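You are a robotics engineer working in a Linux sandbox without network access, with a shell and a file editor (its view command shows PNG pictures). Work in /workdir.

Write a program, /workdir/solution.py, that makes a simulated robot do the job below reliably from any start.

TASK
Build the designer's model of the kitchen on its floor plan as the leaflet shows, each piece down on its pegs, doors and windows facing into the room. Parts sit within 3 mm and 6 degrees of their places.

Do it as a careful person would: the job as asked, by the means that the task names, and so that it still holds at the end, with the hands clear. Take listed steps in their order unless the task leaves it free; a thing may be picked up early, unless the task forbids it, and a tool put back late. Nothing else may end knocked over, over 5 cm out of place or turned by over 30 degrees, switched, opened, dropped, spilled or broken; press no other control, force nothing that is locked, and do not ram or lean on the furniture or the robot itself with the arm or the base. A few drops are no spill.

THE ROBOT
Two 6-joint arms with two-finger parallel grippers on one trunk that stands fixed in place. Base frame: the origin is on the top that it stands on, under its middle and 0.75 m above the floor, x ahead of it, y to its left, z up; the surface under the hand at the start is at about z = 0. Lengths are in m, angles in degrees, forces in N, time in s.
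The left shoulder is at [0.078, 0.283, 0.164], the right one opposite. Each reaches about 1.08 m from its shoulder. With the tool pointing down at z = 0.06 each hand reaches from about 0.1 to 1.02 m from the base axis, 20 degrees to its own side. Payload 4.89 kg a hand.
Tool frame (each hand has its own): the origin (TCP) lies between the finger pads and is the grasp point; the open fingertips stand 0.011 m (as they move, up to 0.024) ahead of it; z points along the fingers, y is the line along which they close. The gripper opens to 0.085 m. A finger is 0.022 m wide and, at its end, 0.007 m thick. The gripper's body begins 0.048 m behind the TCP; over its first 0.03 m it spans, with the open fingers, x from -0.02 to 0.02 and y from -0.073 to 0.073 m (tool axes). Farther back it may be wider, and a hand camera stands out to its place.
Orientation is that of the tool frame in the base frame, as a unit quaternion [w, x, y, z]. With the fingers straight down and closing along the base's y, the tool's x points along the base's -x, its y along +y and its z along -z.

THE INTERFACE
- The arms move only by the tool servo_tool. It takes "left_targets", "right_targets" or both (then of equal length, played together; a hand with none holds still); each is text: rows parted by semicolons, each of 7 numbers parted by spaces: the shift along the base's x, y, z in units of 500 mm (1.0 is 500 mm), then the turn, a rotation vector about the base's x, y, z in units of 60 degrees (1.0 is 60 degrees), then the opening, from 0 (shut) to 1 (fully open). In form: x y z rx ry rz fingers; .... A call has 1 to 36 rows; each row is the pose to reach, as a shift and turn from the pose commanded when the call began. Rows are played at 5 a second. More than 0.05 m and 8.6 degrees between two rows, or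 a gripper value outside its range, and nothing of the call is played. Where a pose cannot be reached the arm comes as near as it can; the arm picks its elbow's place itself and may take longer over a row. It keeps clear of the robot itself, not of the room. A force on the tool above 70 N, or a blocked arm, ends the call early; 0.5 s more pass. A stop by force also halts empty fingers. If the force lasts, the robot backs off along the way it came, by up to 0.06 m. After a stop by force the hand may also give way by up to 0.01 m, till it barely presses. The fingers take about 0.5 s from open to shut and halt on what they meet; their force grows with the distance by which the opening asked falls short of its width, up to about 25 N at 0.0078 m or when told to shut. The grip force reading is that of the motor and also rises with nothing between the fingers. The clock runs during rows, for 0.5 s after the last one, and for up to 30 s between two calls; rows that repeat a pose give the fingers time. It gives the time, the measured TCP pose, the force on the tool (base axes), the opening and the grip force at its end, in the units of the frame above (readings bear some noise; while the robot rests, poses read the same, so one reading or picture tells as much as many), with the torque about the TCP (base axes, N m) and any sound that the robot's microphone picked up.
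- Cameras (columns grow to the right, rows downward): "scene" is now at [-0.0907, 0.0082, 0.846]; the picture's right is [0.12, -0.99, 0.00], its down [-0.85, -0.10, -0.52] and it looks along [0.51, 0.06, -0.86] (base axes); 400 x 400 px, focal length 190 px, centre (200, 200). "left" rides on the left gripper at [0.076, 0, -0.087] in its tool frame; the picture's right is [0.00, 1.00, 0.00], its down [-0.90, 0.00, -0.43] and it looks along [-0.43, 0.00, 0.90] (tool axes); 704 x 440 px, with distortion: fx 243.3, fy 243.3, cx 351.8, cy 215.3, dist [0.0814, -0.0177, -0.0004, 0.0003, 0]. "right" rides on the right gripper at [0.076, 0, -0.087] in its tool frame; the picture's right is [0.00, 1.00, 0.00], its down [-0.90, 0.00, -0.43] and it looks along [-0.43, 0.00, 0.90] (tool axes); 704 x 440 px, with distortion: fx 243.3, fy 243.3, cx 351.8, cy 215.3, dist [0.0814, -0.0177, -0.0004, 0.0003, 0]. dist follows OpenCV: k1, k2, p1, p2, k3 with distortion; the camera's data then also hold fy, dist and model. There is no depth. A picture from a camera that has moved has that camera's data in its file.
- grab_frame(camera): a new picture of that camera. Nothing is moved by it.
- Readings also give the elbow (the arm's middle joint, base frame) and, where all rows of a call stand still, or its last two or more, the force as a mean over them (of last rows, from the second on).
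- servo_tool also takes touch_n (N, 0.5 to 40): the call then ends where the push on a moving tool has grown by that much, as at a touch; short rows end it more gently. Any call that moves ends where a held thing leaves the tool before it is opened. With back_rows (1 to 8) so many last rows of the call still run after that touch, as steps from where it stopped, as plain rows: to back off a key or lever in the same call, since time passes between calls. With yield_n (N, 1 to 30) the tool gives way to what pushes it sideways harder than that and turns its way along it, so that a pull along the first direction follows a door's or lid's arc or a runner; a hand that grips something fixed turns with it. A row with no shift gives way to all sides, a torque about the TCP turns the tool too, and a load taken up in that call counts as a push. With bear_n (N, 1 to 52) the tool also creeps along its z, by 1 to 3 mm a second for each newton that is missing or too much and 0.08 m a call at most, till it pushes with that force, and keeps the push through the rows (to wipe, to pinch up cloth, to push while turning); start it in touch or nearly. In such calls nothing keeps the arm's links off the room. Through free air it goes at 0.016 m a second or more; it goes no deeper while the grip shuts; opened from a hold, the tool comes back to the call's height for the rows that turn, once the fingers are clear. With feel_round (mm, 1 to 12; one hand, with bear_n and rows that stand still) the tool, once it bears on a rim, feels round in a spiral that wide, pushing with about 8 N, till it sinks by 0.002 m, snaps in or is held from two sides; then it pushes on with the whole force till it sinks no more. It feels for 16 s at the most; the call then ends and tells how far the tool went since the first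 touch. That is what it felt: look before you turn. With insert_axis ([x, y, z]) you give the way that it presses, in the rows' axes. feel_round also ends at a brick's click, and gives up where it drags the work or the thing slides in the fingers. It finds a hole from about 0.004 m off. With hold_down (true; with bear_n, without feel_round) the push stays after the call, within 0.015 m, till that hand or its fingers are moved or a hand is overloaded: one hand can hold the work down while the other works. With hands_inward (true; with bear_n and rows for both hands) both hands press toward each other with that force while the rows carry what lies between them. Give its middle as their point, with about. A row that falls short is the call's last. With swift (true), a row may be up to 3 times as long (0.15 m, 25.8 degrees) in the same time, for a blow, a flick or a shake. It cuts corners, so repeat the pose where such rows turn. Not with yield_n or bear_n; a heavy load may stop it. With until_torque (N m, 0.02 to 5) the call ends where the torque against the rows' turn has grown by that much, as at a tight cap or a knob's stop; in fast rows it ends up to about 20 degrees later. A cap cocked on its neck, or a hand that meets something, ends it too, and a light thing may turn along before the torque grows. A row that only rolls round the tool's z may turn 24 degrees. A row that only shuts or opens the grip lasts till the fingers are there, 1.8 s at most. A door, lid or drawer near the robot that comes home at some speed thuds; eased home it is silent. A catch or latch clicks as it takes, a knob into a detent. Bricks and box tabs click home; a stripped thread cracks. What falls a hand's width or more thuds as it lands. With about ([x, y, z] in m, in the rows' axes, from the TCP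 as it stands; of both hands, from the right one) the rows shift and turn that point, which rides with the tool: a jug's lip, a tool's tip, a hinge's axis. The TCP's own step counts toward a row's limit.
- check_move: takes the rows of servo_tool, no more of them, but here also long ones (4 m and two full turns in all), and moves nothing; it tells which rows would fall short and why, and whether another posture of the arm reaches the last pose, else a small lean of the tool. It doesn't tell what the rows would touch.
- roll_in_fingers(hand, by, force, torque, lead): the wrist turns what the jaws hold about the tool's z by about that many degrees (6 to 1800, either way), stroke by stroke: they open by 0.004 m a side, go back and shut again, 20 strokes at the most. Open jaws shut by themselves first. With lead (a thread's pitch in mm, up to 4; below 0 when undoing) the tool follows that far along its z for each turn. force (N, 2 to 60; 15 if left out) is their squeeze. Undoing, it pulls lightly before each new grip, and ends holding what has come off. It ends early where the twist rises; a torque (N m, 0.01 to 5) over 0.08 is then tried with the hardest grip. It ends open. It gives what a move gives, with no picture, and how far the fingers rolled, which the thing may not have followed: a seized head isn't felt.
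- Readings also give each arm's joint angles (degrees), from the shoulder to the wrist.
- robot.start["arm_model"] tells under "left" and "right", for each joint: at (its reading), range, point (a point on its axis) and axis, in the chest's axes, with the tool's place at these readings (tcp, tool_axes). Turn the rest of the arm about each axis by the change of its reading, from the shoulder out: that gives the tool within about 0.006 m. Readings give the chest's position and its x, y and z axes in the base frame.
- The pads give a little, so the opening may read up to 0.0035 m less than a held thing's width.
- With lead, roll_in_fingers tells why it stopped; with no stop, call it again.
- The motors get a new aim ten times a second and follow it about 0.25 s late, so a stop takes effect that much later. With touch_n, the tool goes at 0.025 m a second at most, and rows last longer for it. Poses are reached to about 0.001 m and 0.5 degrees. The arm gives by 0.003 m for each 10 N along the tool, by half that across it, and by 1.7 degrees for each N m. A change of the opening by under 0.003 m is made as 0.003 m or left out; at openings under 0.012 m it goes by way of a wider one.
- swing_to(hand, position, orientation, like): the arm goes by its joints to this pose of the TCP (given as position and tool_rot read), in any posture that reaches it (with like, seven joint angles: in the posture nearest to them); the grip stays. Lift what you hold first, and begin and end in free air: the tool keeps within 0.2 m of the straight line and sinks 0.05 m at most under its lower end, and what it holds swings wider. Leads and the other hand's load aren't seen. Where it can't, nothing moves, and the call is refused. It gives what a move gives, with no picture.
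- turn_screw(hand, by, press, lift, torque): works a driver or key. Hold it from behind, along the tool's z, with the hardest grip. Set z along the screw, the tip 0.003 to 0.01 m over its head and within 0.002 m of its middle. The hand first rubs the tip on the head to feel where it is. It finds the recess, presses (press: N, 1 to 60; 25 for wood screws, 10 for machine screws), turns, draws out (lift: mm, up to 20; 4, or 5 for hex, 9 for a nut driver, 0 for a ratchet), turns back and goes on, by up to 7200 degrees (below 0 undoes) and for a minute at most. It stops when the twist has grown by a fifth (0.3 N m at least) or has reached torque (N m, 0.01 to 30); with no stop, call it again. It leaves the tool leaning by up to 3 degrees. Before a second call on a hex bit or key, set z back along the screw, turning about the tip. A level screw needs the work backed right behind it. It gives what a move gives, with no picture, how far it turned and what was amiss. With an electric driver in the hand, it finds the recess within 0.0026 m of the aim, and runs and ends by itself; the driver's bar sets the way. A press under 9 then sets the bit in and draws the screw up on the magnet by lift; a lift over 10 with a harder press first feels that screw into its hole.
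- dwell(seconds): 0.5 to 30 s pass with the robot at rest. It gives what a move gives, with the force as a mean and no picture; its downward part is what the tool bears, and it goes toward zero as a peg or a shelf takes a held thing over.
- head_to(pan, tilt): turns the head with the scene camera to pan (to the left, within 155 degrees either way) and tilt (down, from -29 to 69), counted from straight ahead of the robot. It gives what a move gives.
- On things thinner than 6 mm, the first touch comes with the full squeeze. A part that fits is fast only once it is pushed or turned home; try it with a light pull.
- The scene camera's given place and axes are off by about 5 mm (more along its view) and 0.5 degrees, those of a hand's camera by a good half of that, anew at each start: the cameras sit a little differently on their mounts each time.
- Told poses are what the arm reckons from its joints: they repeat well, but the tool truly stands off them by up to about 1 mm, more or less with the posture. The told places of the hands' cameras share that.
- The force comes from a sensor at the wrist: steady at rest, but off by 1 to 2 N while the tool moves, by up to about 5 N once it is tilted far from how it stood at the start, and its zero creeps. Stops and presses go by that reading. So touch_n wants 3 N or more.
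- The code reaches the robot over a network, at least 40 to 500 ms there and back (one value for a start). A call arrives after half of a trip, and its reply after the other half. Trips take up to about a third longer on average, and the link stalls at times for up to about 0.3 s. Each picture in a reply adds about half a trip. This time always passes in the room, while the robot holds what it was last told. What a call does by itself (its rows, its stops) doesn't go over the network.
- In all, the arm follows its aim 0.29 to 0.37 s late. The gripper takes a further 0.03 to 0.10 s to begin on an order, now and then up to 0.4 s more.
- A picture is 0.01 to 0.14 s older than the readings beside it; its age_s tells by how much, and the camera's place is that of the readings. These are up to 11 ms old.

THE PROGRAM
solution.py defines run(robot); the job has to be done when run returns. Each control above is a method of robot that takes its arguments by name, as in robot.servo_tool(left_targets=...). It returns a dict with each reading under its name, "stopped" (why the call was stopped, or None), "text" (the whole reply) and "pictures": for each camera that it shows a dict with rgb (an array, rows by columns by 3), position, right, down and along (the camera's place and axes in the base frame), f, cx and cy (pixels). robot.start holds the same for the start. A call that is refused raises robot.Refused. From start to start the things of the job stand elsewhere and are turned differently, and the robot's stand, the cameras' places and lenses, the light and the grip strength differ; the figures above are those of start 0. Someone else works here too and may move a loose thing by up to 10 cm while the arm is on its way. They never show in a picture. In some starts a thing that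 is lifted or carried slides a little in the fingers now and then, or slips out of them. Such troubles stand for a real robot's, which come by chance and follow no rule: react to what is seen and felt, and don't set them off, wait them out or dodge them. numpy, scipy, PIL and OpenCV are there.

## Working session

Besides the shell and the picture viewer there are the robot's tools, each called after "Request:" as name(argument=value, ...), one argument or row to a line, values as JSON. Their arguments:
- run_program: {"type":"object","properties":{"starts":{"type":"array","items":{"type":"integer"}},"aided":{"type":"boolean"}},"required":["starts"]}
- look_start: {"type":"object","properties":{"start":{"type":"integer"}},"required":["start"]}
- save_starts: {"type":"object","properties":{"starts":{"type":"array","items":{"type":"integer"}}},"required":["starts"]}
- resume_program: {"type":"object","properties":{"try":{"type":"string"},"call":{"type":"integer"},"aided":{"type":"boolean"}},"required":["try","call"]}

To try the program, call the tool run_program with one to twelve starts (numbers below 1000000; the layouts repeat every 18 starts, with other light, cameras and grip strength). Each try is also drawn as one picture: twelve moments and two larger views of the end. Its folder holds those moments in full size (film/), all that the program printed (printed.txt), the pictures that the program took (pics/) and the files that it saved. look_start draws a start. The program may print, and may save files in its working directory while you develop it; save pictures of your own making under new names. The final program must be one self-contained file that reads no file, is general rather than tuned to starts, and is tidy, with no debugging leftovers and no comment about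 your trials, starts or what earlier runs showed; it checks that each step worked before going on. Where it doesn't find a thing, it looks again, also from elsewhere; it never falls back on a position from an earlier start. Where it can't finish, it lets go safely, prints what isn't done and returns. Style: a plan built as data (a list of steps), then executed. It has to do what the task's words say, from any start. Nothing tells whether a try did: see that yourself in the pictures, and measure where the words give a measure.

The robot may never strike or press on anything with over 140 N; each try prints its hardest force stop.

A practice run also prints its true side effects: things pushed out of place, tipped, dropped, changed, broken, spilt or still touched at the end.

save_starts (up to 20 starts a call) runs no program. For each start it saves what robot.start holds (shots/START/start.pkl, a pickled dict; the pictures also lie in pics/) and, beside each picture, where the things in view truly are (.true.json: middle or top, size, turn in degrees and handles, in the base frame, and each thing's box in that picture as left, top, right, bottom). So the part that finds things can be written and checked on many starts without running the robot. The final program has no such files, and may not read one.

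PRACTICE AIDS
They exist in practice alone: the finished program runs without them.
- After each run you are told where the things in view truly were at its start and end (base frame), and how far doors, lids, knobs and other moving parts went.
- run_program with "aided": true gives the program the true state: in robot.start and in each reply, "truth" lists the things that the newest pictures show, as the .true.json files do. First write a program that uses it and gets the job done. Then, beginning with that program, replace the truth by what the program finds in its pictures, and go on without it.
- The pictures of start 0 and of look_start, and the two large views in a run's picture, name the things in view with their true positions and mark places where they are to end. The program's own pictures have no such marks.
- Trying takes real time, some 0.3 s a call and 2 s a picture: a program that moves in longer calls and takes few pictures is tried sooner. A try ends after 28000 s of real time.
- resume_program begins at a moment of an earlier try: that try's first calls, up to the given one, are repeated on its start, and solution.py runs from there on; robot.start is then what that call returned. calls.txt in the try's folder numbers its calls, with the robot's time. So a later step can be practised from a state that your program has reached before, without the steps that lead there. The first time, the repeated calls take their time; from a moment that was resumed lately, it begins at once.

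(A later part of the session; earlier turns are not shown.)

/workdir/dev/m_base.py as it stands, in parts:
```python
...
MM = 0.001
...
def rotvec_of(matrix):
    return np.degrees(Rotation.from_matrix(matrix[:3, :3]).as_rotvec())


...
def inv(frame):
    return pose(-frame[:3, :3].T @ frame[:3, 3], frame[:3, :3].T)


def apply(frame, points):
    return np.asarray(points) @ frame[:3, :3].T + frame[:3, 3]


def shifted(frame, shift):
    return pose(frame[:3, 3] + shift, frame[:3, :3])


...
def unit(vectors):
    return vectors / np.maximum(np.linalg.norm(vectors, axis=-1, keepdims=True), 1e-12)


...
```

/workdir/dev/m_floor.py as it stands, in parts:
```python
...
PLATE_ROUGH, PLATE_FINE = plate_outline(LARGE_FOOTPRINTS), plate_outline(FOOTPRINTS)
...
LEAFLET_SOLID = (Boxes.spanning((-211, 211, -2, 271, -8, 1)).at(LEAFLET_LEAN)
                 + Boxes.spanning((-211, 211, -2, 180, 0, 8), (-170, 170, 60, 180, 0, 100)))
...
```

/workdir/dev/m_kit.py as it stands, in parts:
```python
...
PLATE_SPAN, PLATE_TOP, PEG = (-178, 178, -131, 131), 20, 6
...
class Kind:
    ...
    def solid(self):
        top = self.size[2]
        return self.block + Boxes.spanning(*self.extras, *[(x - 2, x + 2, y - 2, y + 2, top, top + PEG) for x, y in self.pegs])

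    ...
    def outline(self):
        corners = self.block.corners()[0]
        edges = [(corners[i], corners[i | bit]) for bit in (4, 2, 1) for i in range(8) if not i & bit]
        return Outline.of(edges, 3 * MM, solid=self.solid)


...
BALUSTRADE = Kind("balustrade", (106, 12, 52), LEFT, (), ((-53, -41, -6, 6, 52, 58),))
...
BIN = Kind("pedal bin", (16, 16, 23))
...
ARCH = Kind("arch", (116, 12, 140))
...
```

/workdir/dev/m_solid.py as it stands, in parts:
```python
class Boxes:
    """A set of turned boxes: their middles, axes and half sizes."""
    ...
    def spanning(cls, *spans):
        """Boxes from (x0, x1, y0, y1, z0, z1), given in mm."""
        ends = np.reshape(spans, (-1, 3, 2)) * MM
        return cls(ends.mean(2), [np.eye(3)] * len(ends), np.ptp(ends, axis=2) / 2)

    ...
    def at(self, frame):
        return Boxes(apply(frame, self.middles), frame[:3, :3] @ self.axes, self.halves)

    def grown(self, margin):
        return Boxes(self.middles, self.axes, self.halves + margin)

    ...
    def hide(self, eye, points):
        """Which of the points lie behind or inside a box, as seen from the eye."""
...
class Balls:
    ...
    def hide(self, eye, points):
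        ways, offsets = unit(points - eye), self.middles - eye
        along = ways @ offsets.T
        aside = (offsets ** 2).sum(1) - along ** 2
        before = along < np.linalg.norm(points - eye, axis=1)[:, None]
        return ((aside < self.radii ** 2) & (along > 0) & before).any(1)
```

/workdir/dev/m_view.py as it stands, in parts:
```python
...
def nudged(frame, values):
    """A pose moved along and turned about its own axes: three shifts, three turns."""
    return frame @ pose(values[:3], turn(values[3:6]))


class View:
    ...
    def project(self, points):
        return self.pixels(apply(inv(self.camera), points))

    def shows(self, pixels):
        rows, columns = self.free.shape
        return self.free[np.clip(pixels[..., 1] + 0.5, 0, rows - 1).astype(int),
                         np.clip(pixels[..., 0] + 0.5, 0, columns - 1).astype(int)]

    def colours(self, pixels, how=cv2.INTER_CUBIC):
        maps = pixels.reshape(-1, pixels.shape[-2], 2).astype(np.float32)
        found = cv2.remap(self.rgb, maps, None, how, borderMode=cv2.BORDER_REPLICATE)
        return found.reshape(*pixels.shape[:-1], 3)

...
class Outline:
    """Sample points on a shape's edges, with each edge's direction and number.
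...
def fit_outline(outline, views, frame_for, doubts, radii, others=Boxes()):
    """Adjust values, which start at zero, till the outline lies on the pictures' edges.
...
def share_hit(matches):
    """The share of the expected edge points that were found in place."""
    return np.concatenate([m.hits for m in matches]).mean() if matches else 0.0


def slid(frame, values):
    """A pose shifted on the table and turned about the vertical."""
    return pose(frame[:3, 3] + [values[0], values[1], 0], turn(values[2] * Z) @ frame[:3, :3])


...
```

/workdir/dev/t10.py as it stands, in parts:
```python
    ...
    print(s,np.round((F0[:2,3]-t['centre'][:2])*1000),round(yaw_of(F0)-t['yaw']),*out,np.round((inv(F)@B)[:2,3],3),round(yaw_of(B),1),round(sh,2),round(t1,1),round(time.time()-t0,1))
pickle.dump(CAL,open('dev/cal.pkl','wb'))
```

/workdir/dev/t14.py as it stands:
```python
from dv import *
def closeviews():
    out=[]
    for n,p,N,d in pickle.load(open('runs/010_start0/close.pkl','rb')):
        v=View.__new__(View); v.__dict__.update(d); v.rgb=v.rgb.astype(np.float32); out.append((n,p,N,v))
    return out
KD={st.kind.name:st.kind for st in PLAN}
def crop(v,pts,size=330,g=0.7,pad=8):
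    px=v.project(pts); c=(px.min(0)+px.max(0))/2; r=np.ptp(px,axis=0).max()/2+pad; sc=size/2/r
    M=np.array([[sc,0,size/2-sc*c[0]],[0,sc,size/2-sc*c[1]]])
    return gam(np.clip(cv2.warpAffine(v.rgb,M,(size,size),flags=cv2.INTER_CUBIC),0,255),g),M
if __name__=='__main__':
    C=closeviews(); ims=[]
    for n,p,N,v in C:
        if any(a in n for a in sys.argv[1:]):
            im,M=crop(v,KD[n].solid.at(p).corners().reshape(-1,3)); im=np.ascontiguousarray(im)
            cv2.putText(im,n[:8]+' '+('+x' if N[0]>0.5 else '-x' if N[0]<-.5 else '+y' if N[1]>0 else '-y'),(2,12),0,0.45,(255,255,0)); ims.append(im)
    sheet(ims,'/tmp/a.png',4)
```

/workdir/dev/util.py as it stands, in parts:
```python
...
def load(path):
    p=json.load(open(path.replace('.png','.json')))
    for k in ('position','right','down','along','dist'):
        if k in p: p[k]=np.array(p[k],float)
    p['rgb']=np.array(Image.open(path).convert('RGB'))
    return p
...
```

View /tmp/b.png

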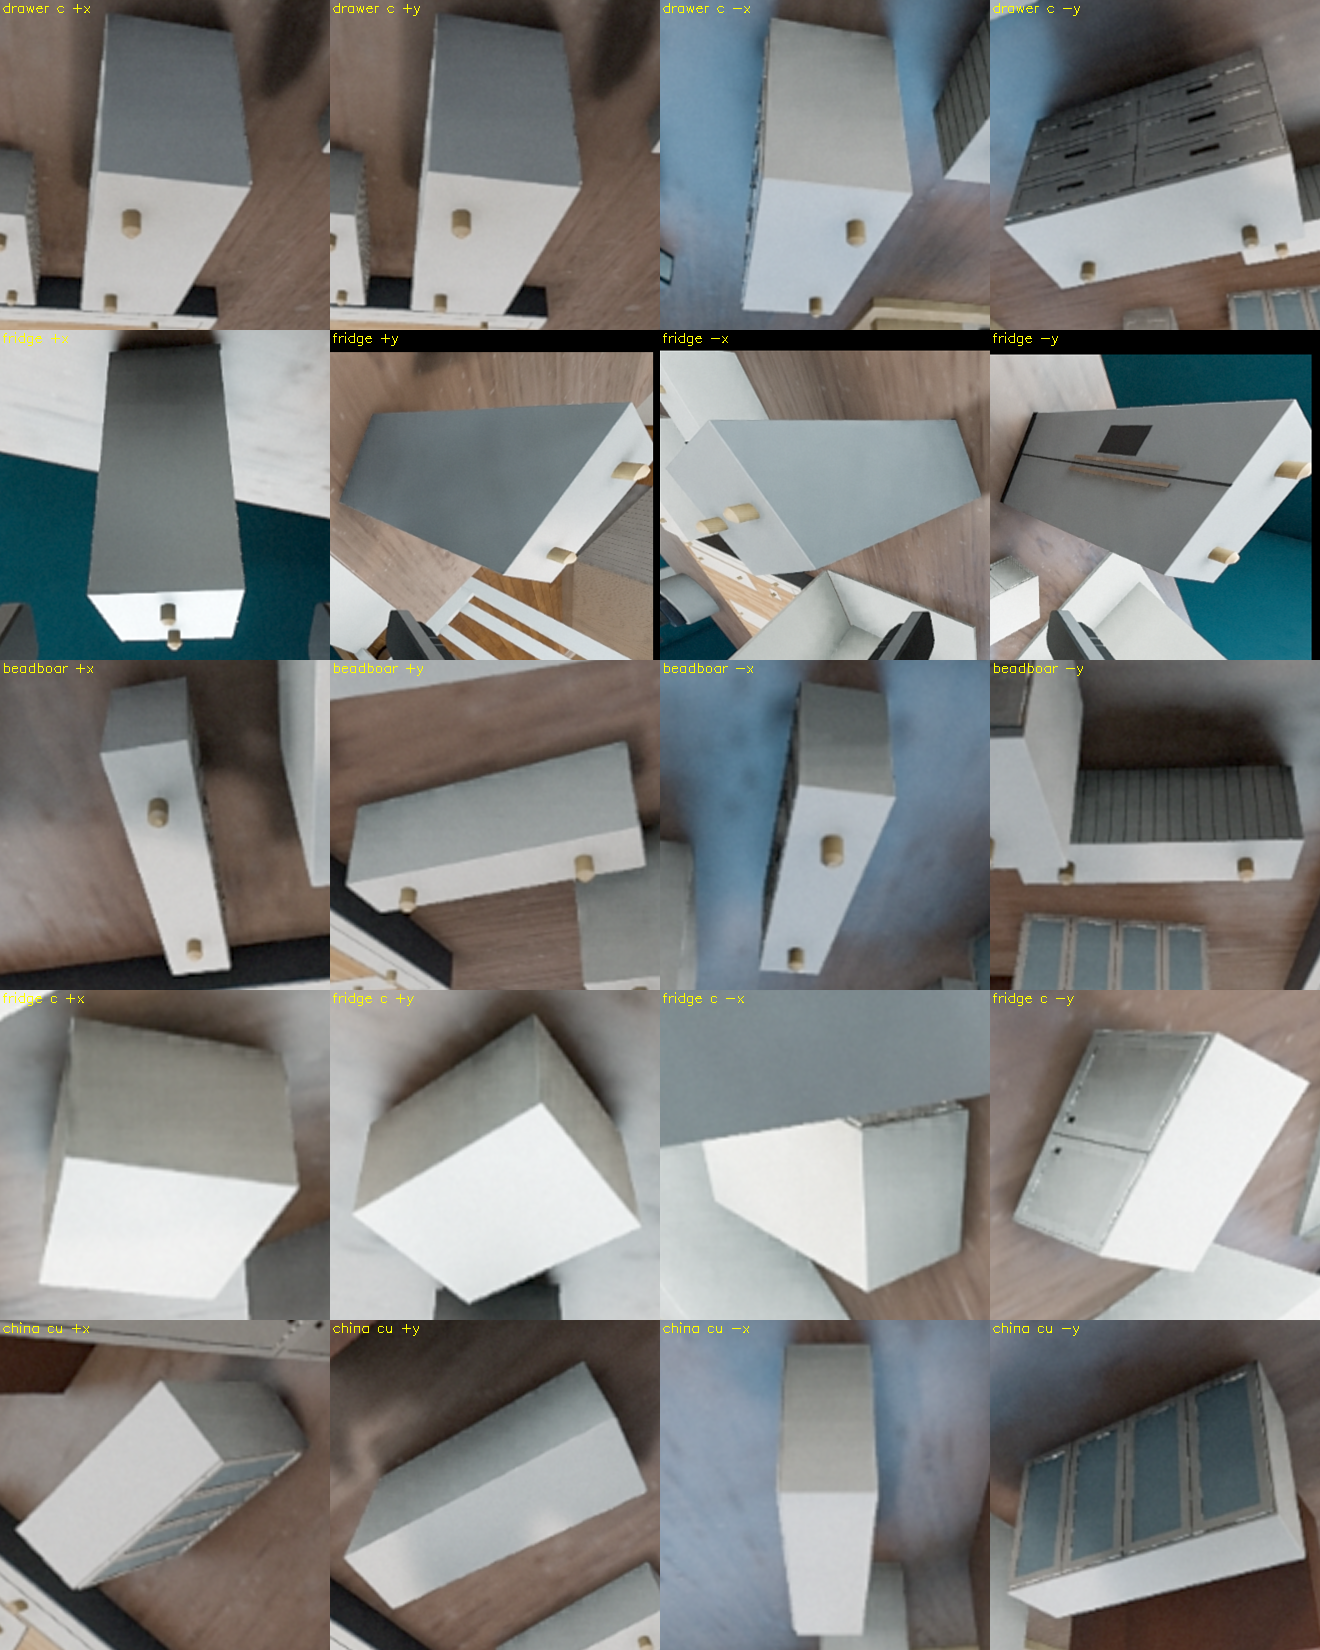

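View /tmp/a.png

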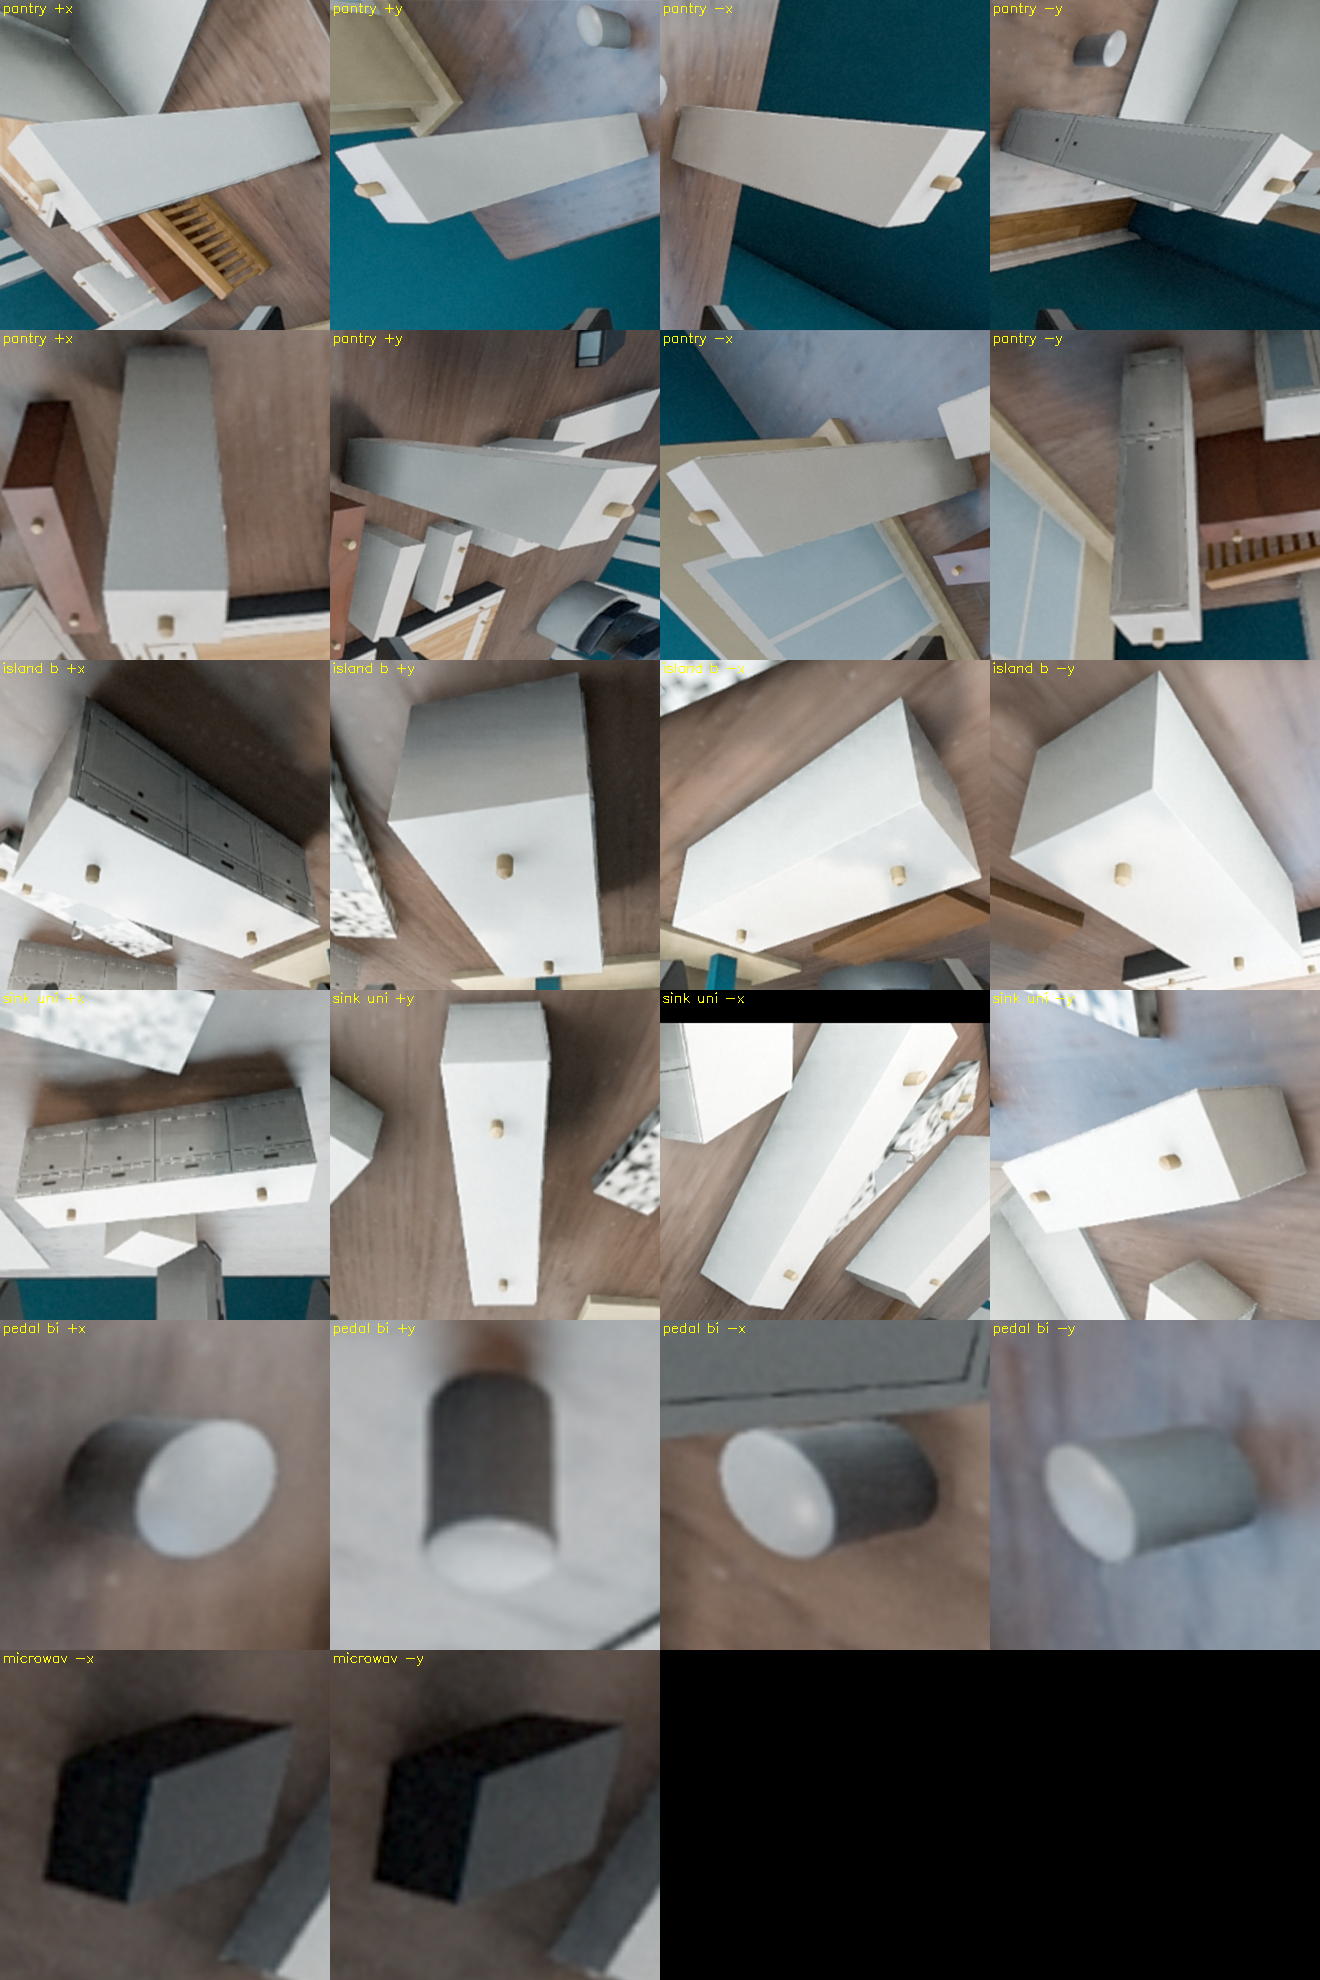

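```bash
cd /workdir; python dev/t14.py arch hutch patio window
```

```text
(no output)
```

View /tmp/a.png

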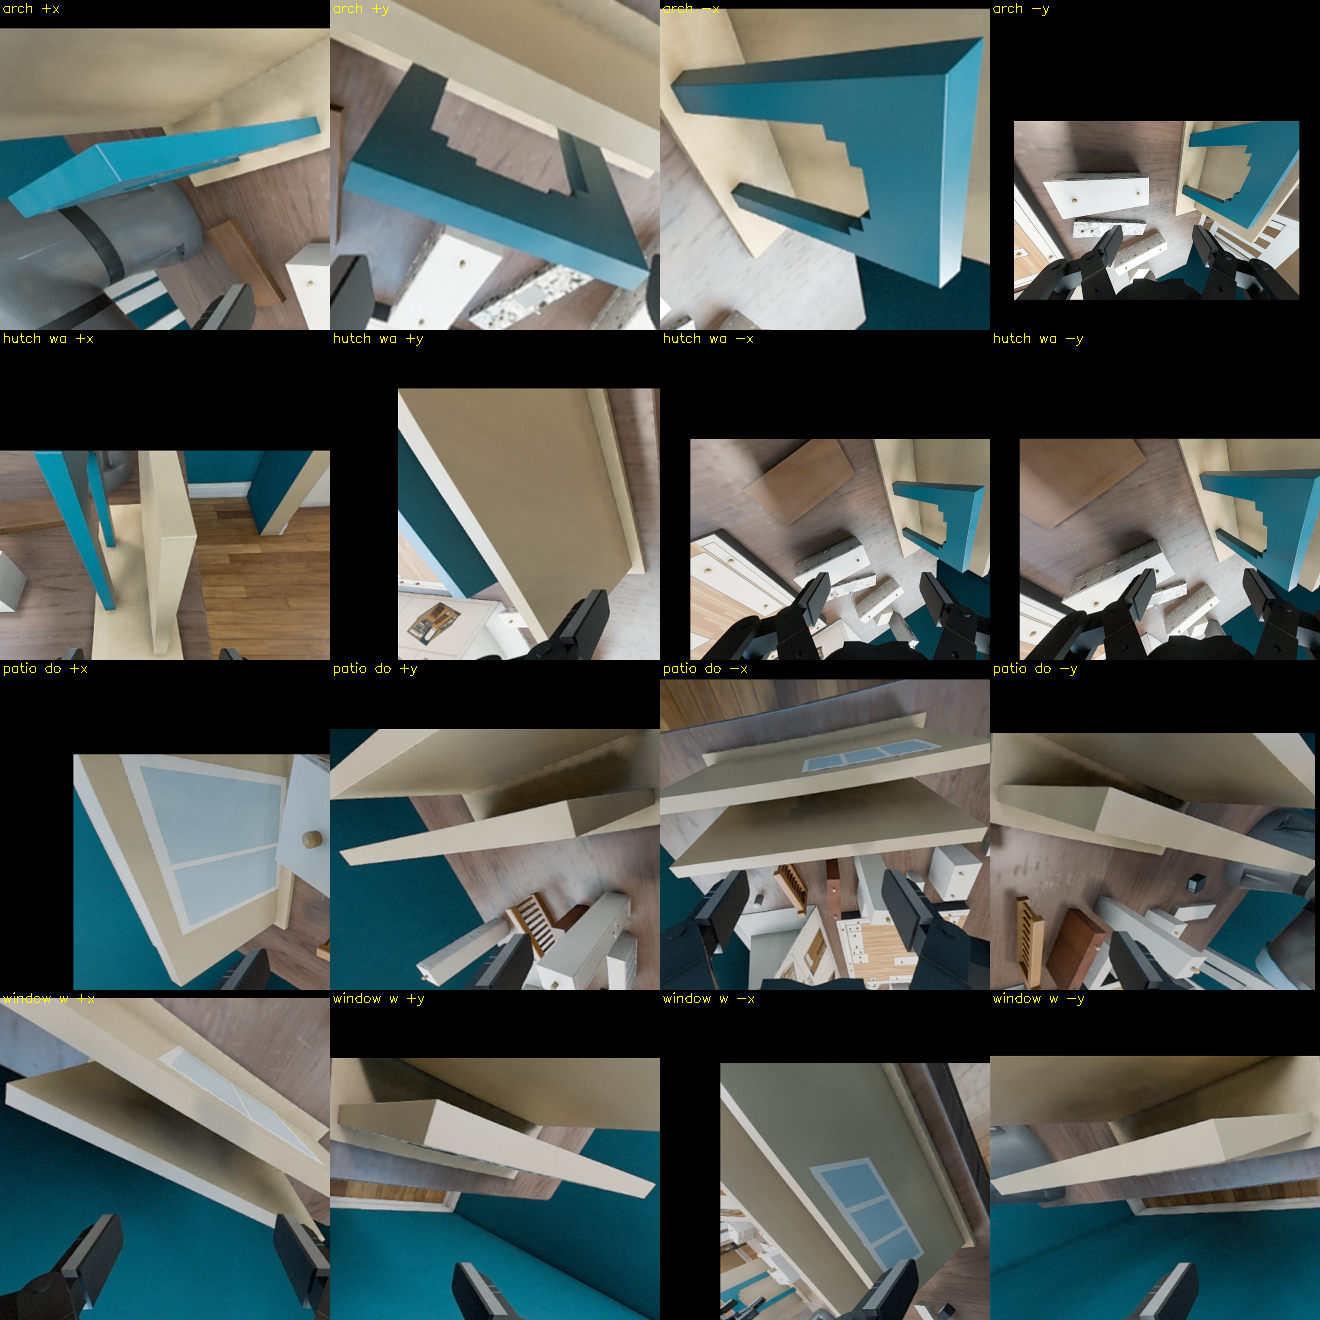

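```bash
cd /workdir; grep -h "hutch wall" alltruth.txt | awk '{print $9}' | tr '\n' ' '; echo; cat > dev/t15.py <<'E'
from t14 import *
C=closeviews(); V=[c[3] for c in C]
P={}
for n,p,N,v in C: P[n,round(p[0,3],3)]=p
CAL=pickle.load(open('dev/cal.pkl','rb'))[0]
FIX=LEAFLET_SOLID.at(CAL['B'])+Boxes.spanning((*PLATE_SPAN,0,20)).at(CAL['F'])
def others(key):
    b=FIX
    for k,p in P.items():
        if k!=key: b=b+KD[k[0]].solid.grown(0.001).at(p)
    return b
def near(p,r=0.27): return [v for v in V if np.linalg.norm(v.eye-p[:3,3]-0.03*Z)<r]
if __name__=='__main__':
  for key,p in P.items():
    k=KD[key[0]]; sz=np.array(k.size,float)
    x,Cv,ms=fit_outline(k.outline,near(p),lambda v,_:slid(p,v)@np.diag([*(1+v[3:]/sz),1]),[0.003,0.003,3,2,2,2],[8,5,3,2,2],others(key))
    q=slid(p,x); P[key]=q
    print(key[0],len(ms),np.round(x[:2]*1000,1),round(x[2],1),np.round(sz+x[3:],2),k.size,round(share_hit(ms),2),round(np.concatenate([m.misses[m.hits] for m in ms]).std(),2))
  pickle.dump(P,open('dev/P0.pkl','wb'))
E
python dev/t15.py
```

```text
4.0 -4.0 -2.0 0.0 2.0 5.0 -1.0 2.0 -5.0 4.0 -7.0 4.0 3.0 -11.0 10.0 0.0 -3.0 -6.0 
drawer chest 18 [ 0.2 -0.9] -0.4 [79.39 33.08 50.73] (79, 33, 50) 0.75 0.47
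fridge 10 [0.2 0. ] -0.0 [47.97 41.87 98.66] (50, 42, 98) 0.72 0.48
beadboard niche 18 [-0.3 -0.3] -0.6 [79.5  17.86 27.9 ] (79, 18, 27) 0.79 0.5
fridge cupboard 12 [0.7 0.2] 0.2 [49.26 41.66 32.64] (50, 42, 32) 0.68 0.42
pantry 14 [ 0.5 -0.7] -0.1 [ 26.84  33.43 126.25] (27, 33, 125) 0.7 0.47
pantry 27 [-0.1 -0.9] -0.6 [ 27.69  33.37 125.95] (27, 33, 125) 0.69 0.47
china cupboard 23 [ 0.1 -0.3] -0.2 [79.29 22.63 48.09] (79, 22, 47) 0.71 0.47
crown molding 11 [-1.4 -0.9] 0.2 [137.35  34.51  12.13] (136, 33, 12) 0.73 0.49
knee wall 26 [-0.1  0. ] -0.1 [106.49  19.8   58.46] (106, 20, 58) 0.75 0.49
island base 17 [ 0.8 -0.1] 0.9 [ 48.12 118.78  43.7 ] (48, 118, 43) 0.71 0.49
sink unit 13 [ 0.7 -1.1] 0.1 [ 31.9  132.63  41.65] (32, 133, 41) 0.71 0.51
balustrade 19 [-1.   1.7] 1.5 [105.92  11.95  51.93] (106, 12, 52) 0.65 0.49
island top 12 [ 0.1 -0.9] -0.0 [ 55.07 126.07  10.33] (55, 126, 10) 0.76 0.44
sink counter 14 [ 1.2 -0.5] 0.3 [ 33.92 135.15  10.7 ] (34, 135, 10) 0.82 0.49Traceback (most recent call last):
  File "/workdir/dev/t15.py", line 18, in <module>
    print(key[0],len(ms),np.round(x[:2]*1000,1),round(x[2],1),np.round(sz+x[3:],2),k.size,round(share_hit(ms),2),round(np.concatenate([m.misses[m.hits] for m in ms]).std(),2))
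                                                                                                                       ~~~~~~~~~~~~~~^^^^^^^^^^^^^^^^^^^^^^^^^^^^^^^^
ValueError: need at least one array to concatenate
```

```bash
cd /workdir; cat > dev/t16.py <<'E'
from t15 import *
import collections
SZ={n:np.array(k.size,float) for n,k in KD.items()}
def frame(key): return P[key]@np.diag([*(SZ[key[0]]/KD[key[0]].size),1])
def scene_outline(eye):
    pts=[];ways=[];sol=FIX
    for key in P:
        k=KD[key[0]]; sol=sol+k.solid.grown(-0.0006).at(P[key])
        if k in(BIN,ARCH,BALUSTRADE): continue
        q=apply(frame(key),k.outline.points); m=np.linalg.norm(q-eye,axis=1)<0.33
        pts.append(q[m]); ways.append(k.outline.ways[m]@P[key][:3,:3].T)
    pts=np.vstack(pts); return Outline(pts,np.vstack(ways),np.zeros(len(pts)),sol)
corr={id(v):np.zeros(6) for v in V}; base={id(v):v.camera for v in V}
for it in range(4):
    for key in P:
        k=KD[key[0]]; p=P[key]; sz=SZ[key[0]]; vs=near(p,0.3)
        x,Cv,ms=fit_outline(k.outline,vs,lambda v,_:slid(p,v)@np.diag([*((sz+v[3:])/k.size),1]),[0.003,0.003,3]+[1e-3 if it<1 else 1]*3,[8,5,3,2] if it==0 else [2,1.5],others(key))
        P[key]=slid(p,x); SZ[key[0]]=sz+x[3:]
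        if it==3 and ms: print(key[0],len(ms),np.round(SZ[key[0]],2),k.size,round(share_hit(ms),2),round(np.concatenate([m.misses[m.hits] for m in ms]).std(),2))
    if it==3: break
    for v in V:
        v.camera=base[id(v)]; c0=corr[id(v)]
        x,Cv,ms=fit_outline(scene_outline(v.eye),[v],lambda y,v:v.camera@inv(nudged(v.camera,y)),[0.001]*3+[0.25]*3,[4,3,2,1.5])
        corr[id(v)]=x; v.camera=nudged(v.camera,x)
for side in('left','right'):
    A=np.array([corr[id(v)] for v in V if v.side==side])*[1000,1000,1000,1,1,1]
    print(side,'mean',A.mean(0).round(2),'std',A.std(0).round(2))
    W=np.array([np.r_[(v.camera[:3,3]-base[id(v)][:3,3])*1000,rotvec_of(v.camera@inv(base[id(v)]))] for v in V if v.side==side]); print(' world',W.mean(0).round(2),W.std(0).round(2))
pickle.dump((P,SZ,[v.camera for v in V]),open('dev/P0.pkl','wb'))
E
time python dev/t16.py
```

```text
drawer chest 20 [79.25 33.01 49.95] (79, 33, 50) 0.95 0.3
fridge 12 [50.03 42.01 98.01] (50, 42, 98) 0.91 0.37
beadboard niche 19 [79.16 18.11 26.75] (79, 18, 27) 0.97 0.27
fridge cupboard 14 [50.04 42.14 31.98] (50, 42, 32) 0.96 0.28
pantry 15 [ 27.01  33.24 125.06] (27, 33, 125) 0.93 0.34
pantry 30 [ 27.01  33.04 125.03] (27, 33, 125) 0.92 0.34
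china cupboard 25 [79.06 22.03 47.27] (79, 22, 47) 0.92 0.31
crown molding 14 [136.26  33.    11.83] (136, 33, 12) 0.81 0.35
knee wall 23 [105.91  19.77  57.83] (106, 20, 58) 0.89 0.3
island base 19 [ 48.13 118.16  43.01] (48, 118, 43) 0.95 0.29
sink unit 16 [ 32.17 133.2   41.  ] (32, 133, 41) 0.94 0.32
island top 14 [ 55.11 126.29   9.61] (55, 126, 10) 0.97 0.25
sink counter 18 [ 34.05 135.03   9.91] (34, 135, 10) 0.94 0.32
microwave 14 [19.72 28.   16.75] (20, 28, 17) 0.88 0.3
arch 14 [116.1   12.01 140.16] (116, 12, 140) 0.82 0.34
hutch wall 11 [224.36  12.12 140.03] (224, 12, 140) 0.97 0.28
patio door wall 22 [ 12.01 235.78 125.  ] (12, 236, 125) 0.93 0.28
window wall 10 [ 12.03 235.9  110.01] (12, 236, 110) 0.94 0.3
left mean [-0.2  -0.18  0.71  0.06 -0.03  0.19] std [0.49 0.39 0.38 0.1  0.12 0.08]
 world [ 0.16  0.11 -0.63  0.08  0.03 -0.13] [0.56 0.54 0.3  0.11 0.15 0.11]
right mean [-0.08 -0.35  1.03  0.03 -0.04  0.11] std [0.29 0.24 0.32 0.08 0.08 0.08]
 world [-0.06 -0.14 -0.91  0.08 -0.06 -0.1 ] [0.48 0.51 0.28 0.09 0.06 0.06]
real	0m19.854s
user	0m18.309s
sys	0m0.783s
```

```bash
cd /workdir; cat > dev/t17.py <<'E'
from t15 import *
Pn,SZ,cams=pickle.load(open('dev/P0.pkl','rb')); P.update(Pn)
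for v,c in zip(V,cams): v.camera=c
def face(key,n,R=4,off=0,pad=4,own=True,best=2):
    k=KD[key[0]]; p=P[key]; n=np.array(n,float); half=np.array(k.size)/2
    up=Y if n[2] else Z; rt=np.cross(up,n)
    w=abs(rt@half)+pad; h=abs(up@half)+pad+(6 if not n[2] else 0)
    u,t=np.meshgrid((np.arange(-w*R,w*R)+.5)/R,(np.arange(h*R,-h*R,-1)-.5)/R)
    G=apply(p,(half*Z+n*(half+off)+u[...,None]*rt+t[...,None]*up)*MM); N=p[:3,:3]@n; c=G.mean((0,1))
    ob=others(key); sc=[]
    for v in V:
        S=G[::8,::8].reshape(-1,3); vis=(v.shows(v.project(S))&~ob.hide(v.eye,S)).mean()
        sc.append(vis**3*max(0,unit(v.eye-c)@N)**(2 if n[2] else 1)/np.linalg.norm(v.eye-c)**2)
    im=np.mean([V[i].colours(V[i].project(G)) for i in np.argsort(sc)[::-1][:best]],0)
    im=gam(np.clip(im/np.percentile(im,99)*240,0,255),0.8); im=np.ascontiguousarray(im)
    for a in np.arange(-120,121,10):
        if abs(a)<w: cv2.line(im,(int((a+w)*R),0),(int((a+w)*R),5 if a else 12),(255,0,0))
        if abs(a)<h: cv2.line(im,(0,int((h-a)*R)),(5 if a else 12,int((h-a)*R)),(255,0,0))
    return im
K={k[0]:k for k in P}
def row(ims):
    h=max(i.shape[0] for i in ims); return np.hstack([np.pad(i,((0,h-i.shape[0]),(0,6),(0,0))) for i in ims])
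def col(ims):
    w=max(i.shape[1] for i in ims); return np.vstack([np.pad(i,((0,6),(0,w-i.shape[1]),(0,0))) for i in ims])
if __name__=='__main__':
    r1=row([face(K['balustrade'],-Y,5,-2,best=1),col([face(K['balustrade'],Z,5,best=2),face(K['knee wall'],Z,5,4,best=8),face(K['beadboard niche'],Z,5,4,best=6)]),col([face(K['drawer chest'],Z,5,4,best=6),face(K['microwave'],X,6,best=1)])])
    r2=row([face(K['sink counter'],Z,4,0,best=3),face(K['sink counter'],Z,4,4,best=6),face(K['sink counter'],Z,4,12,best=6),face(K['sink unit'],Z,4,4,best=6),face(K['island base'],Z,4,4,best=6),face(K['arch'],-Y,3.5,best=1),col([face(K['fridge'],Z,4,4,best=6),face(K['pantry'],Z,4,4,best=6)])])
    r3=row([face(K['patio door wall'],X,2.5,best=1),face(K['window wall'],-X,2.5,best=1)])
    Image.fromarray(col([r1,r2,r3])).save('/tmp/a.png')
    F=CAL['F']; vs=[v for v in V if np.linalg.norm(v.eye-F[:3,3])<0.36]
    x,Cv,ms=fit_outline(PLATE_FINE,vs,lambda v,_:shifted(slid(F,v),v[3]*Z),[0.003,0.003,1,0.003],[3,2,1.5],sum((KD[k[0]].solid.at(p) for k,p in P.items()),Boxes()))
    print(x,len(ms),share_hit(ms))
E
python dev/t17.py
```

```text
[-4.93320486e-04  2.80581504e-04 -2.23199791e-02  4.12612129e-05] 20 0.5290921439891328
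```

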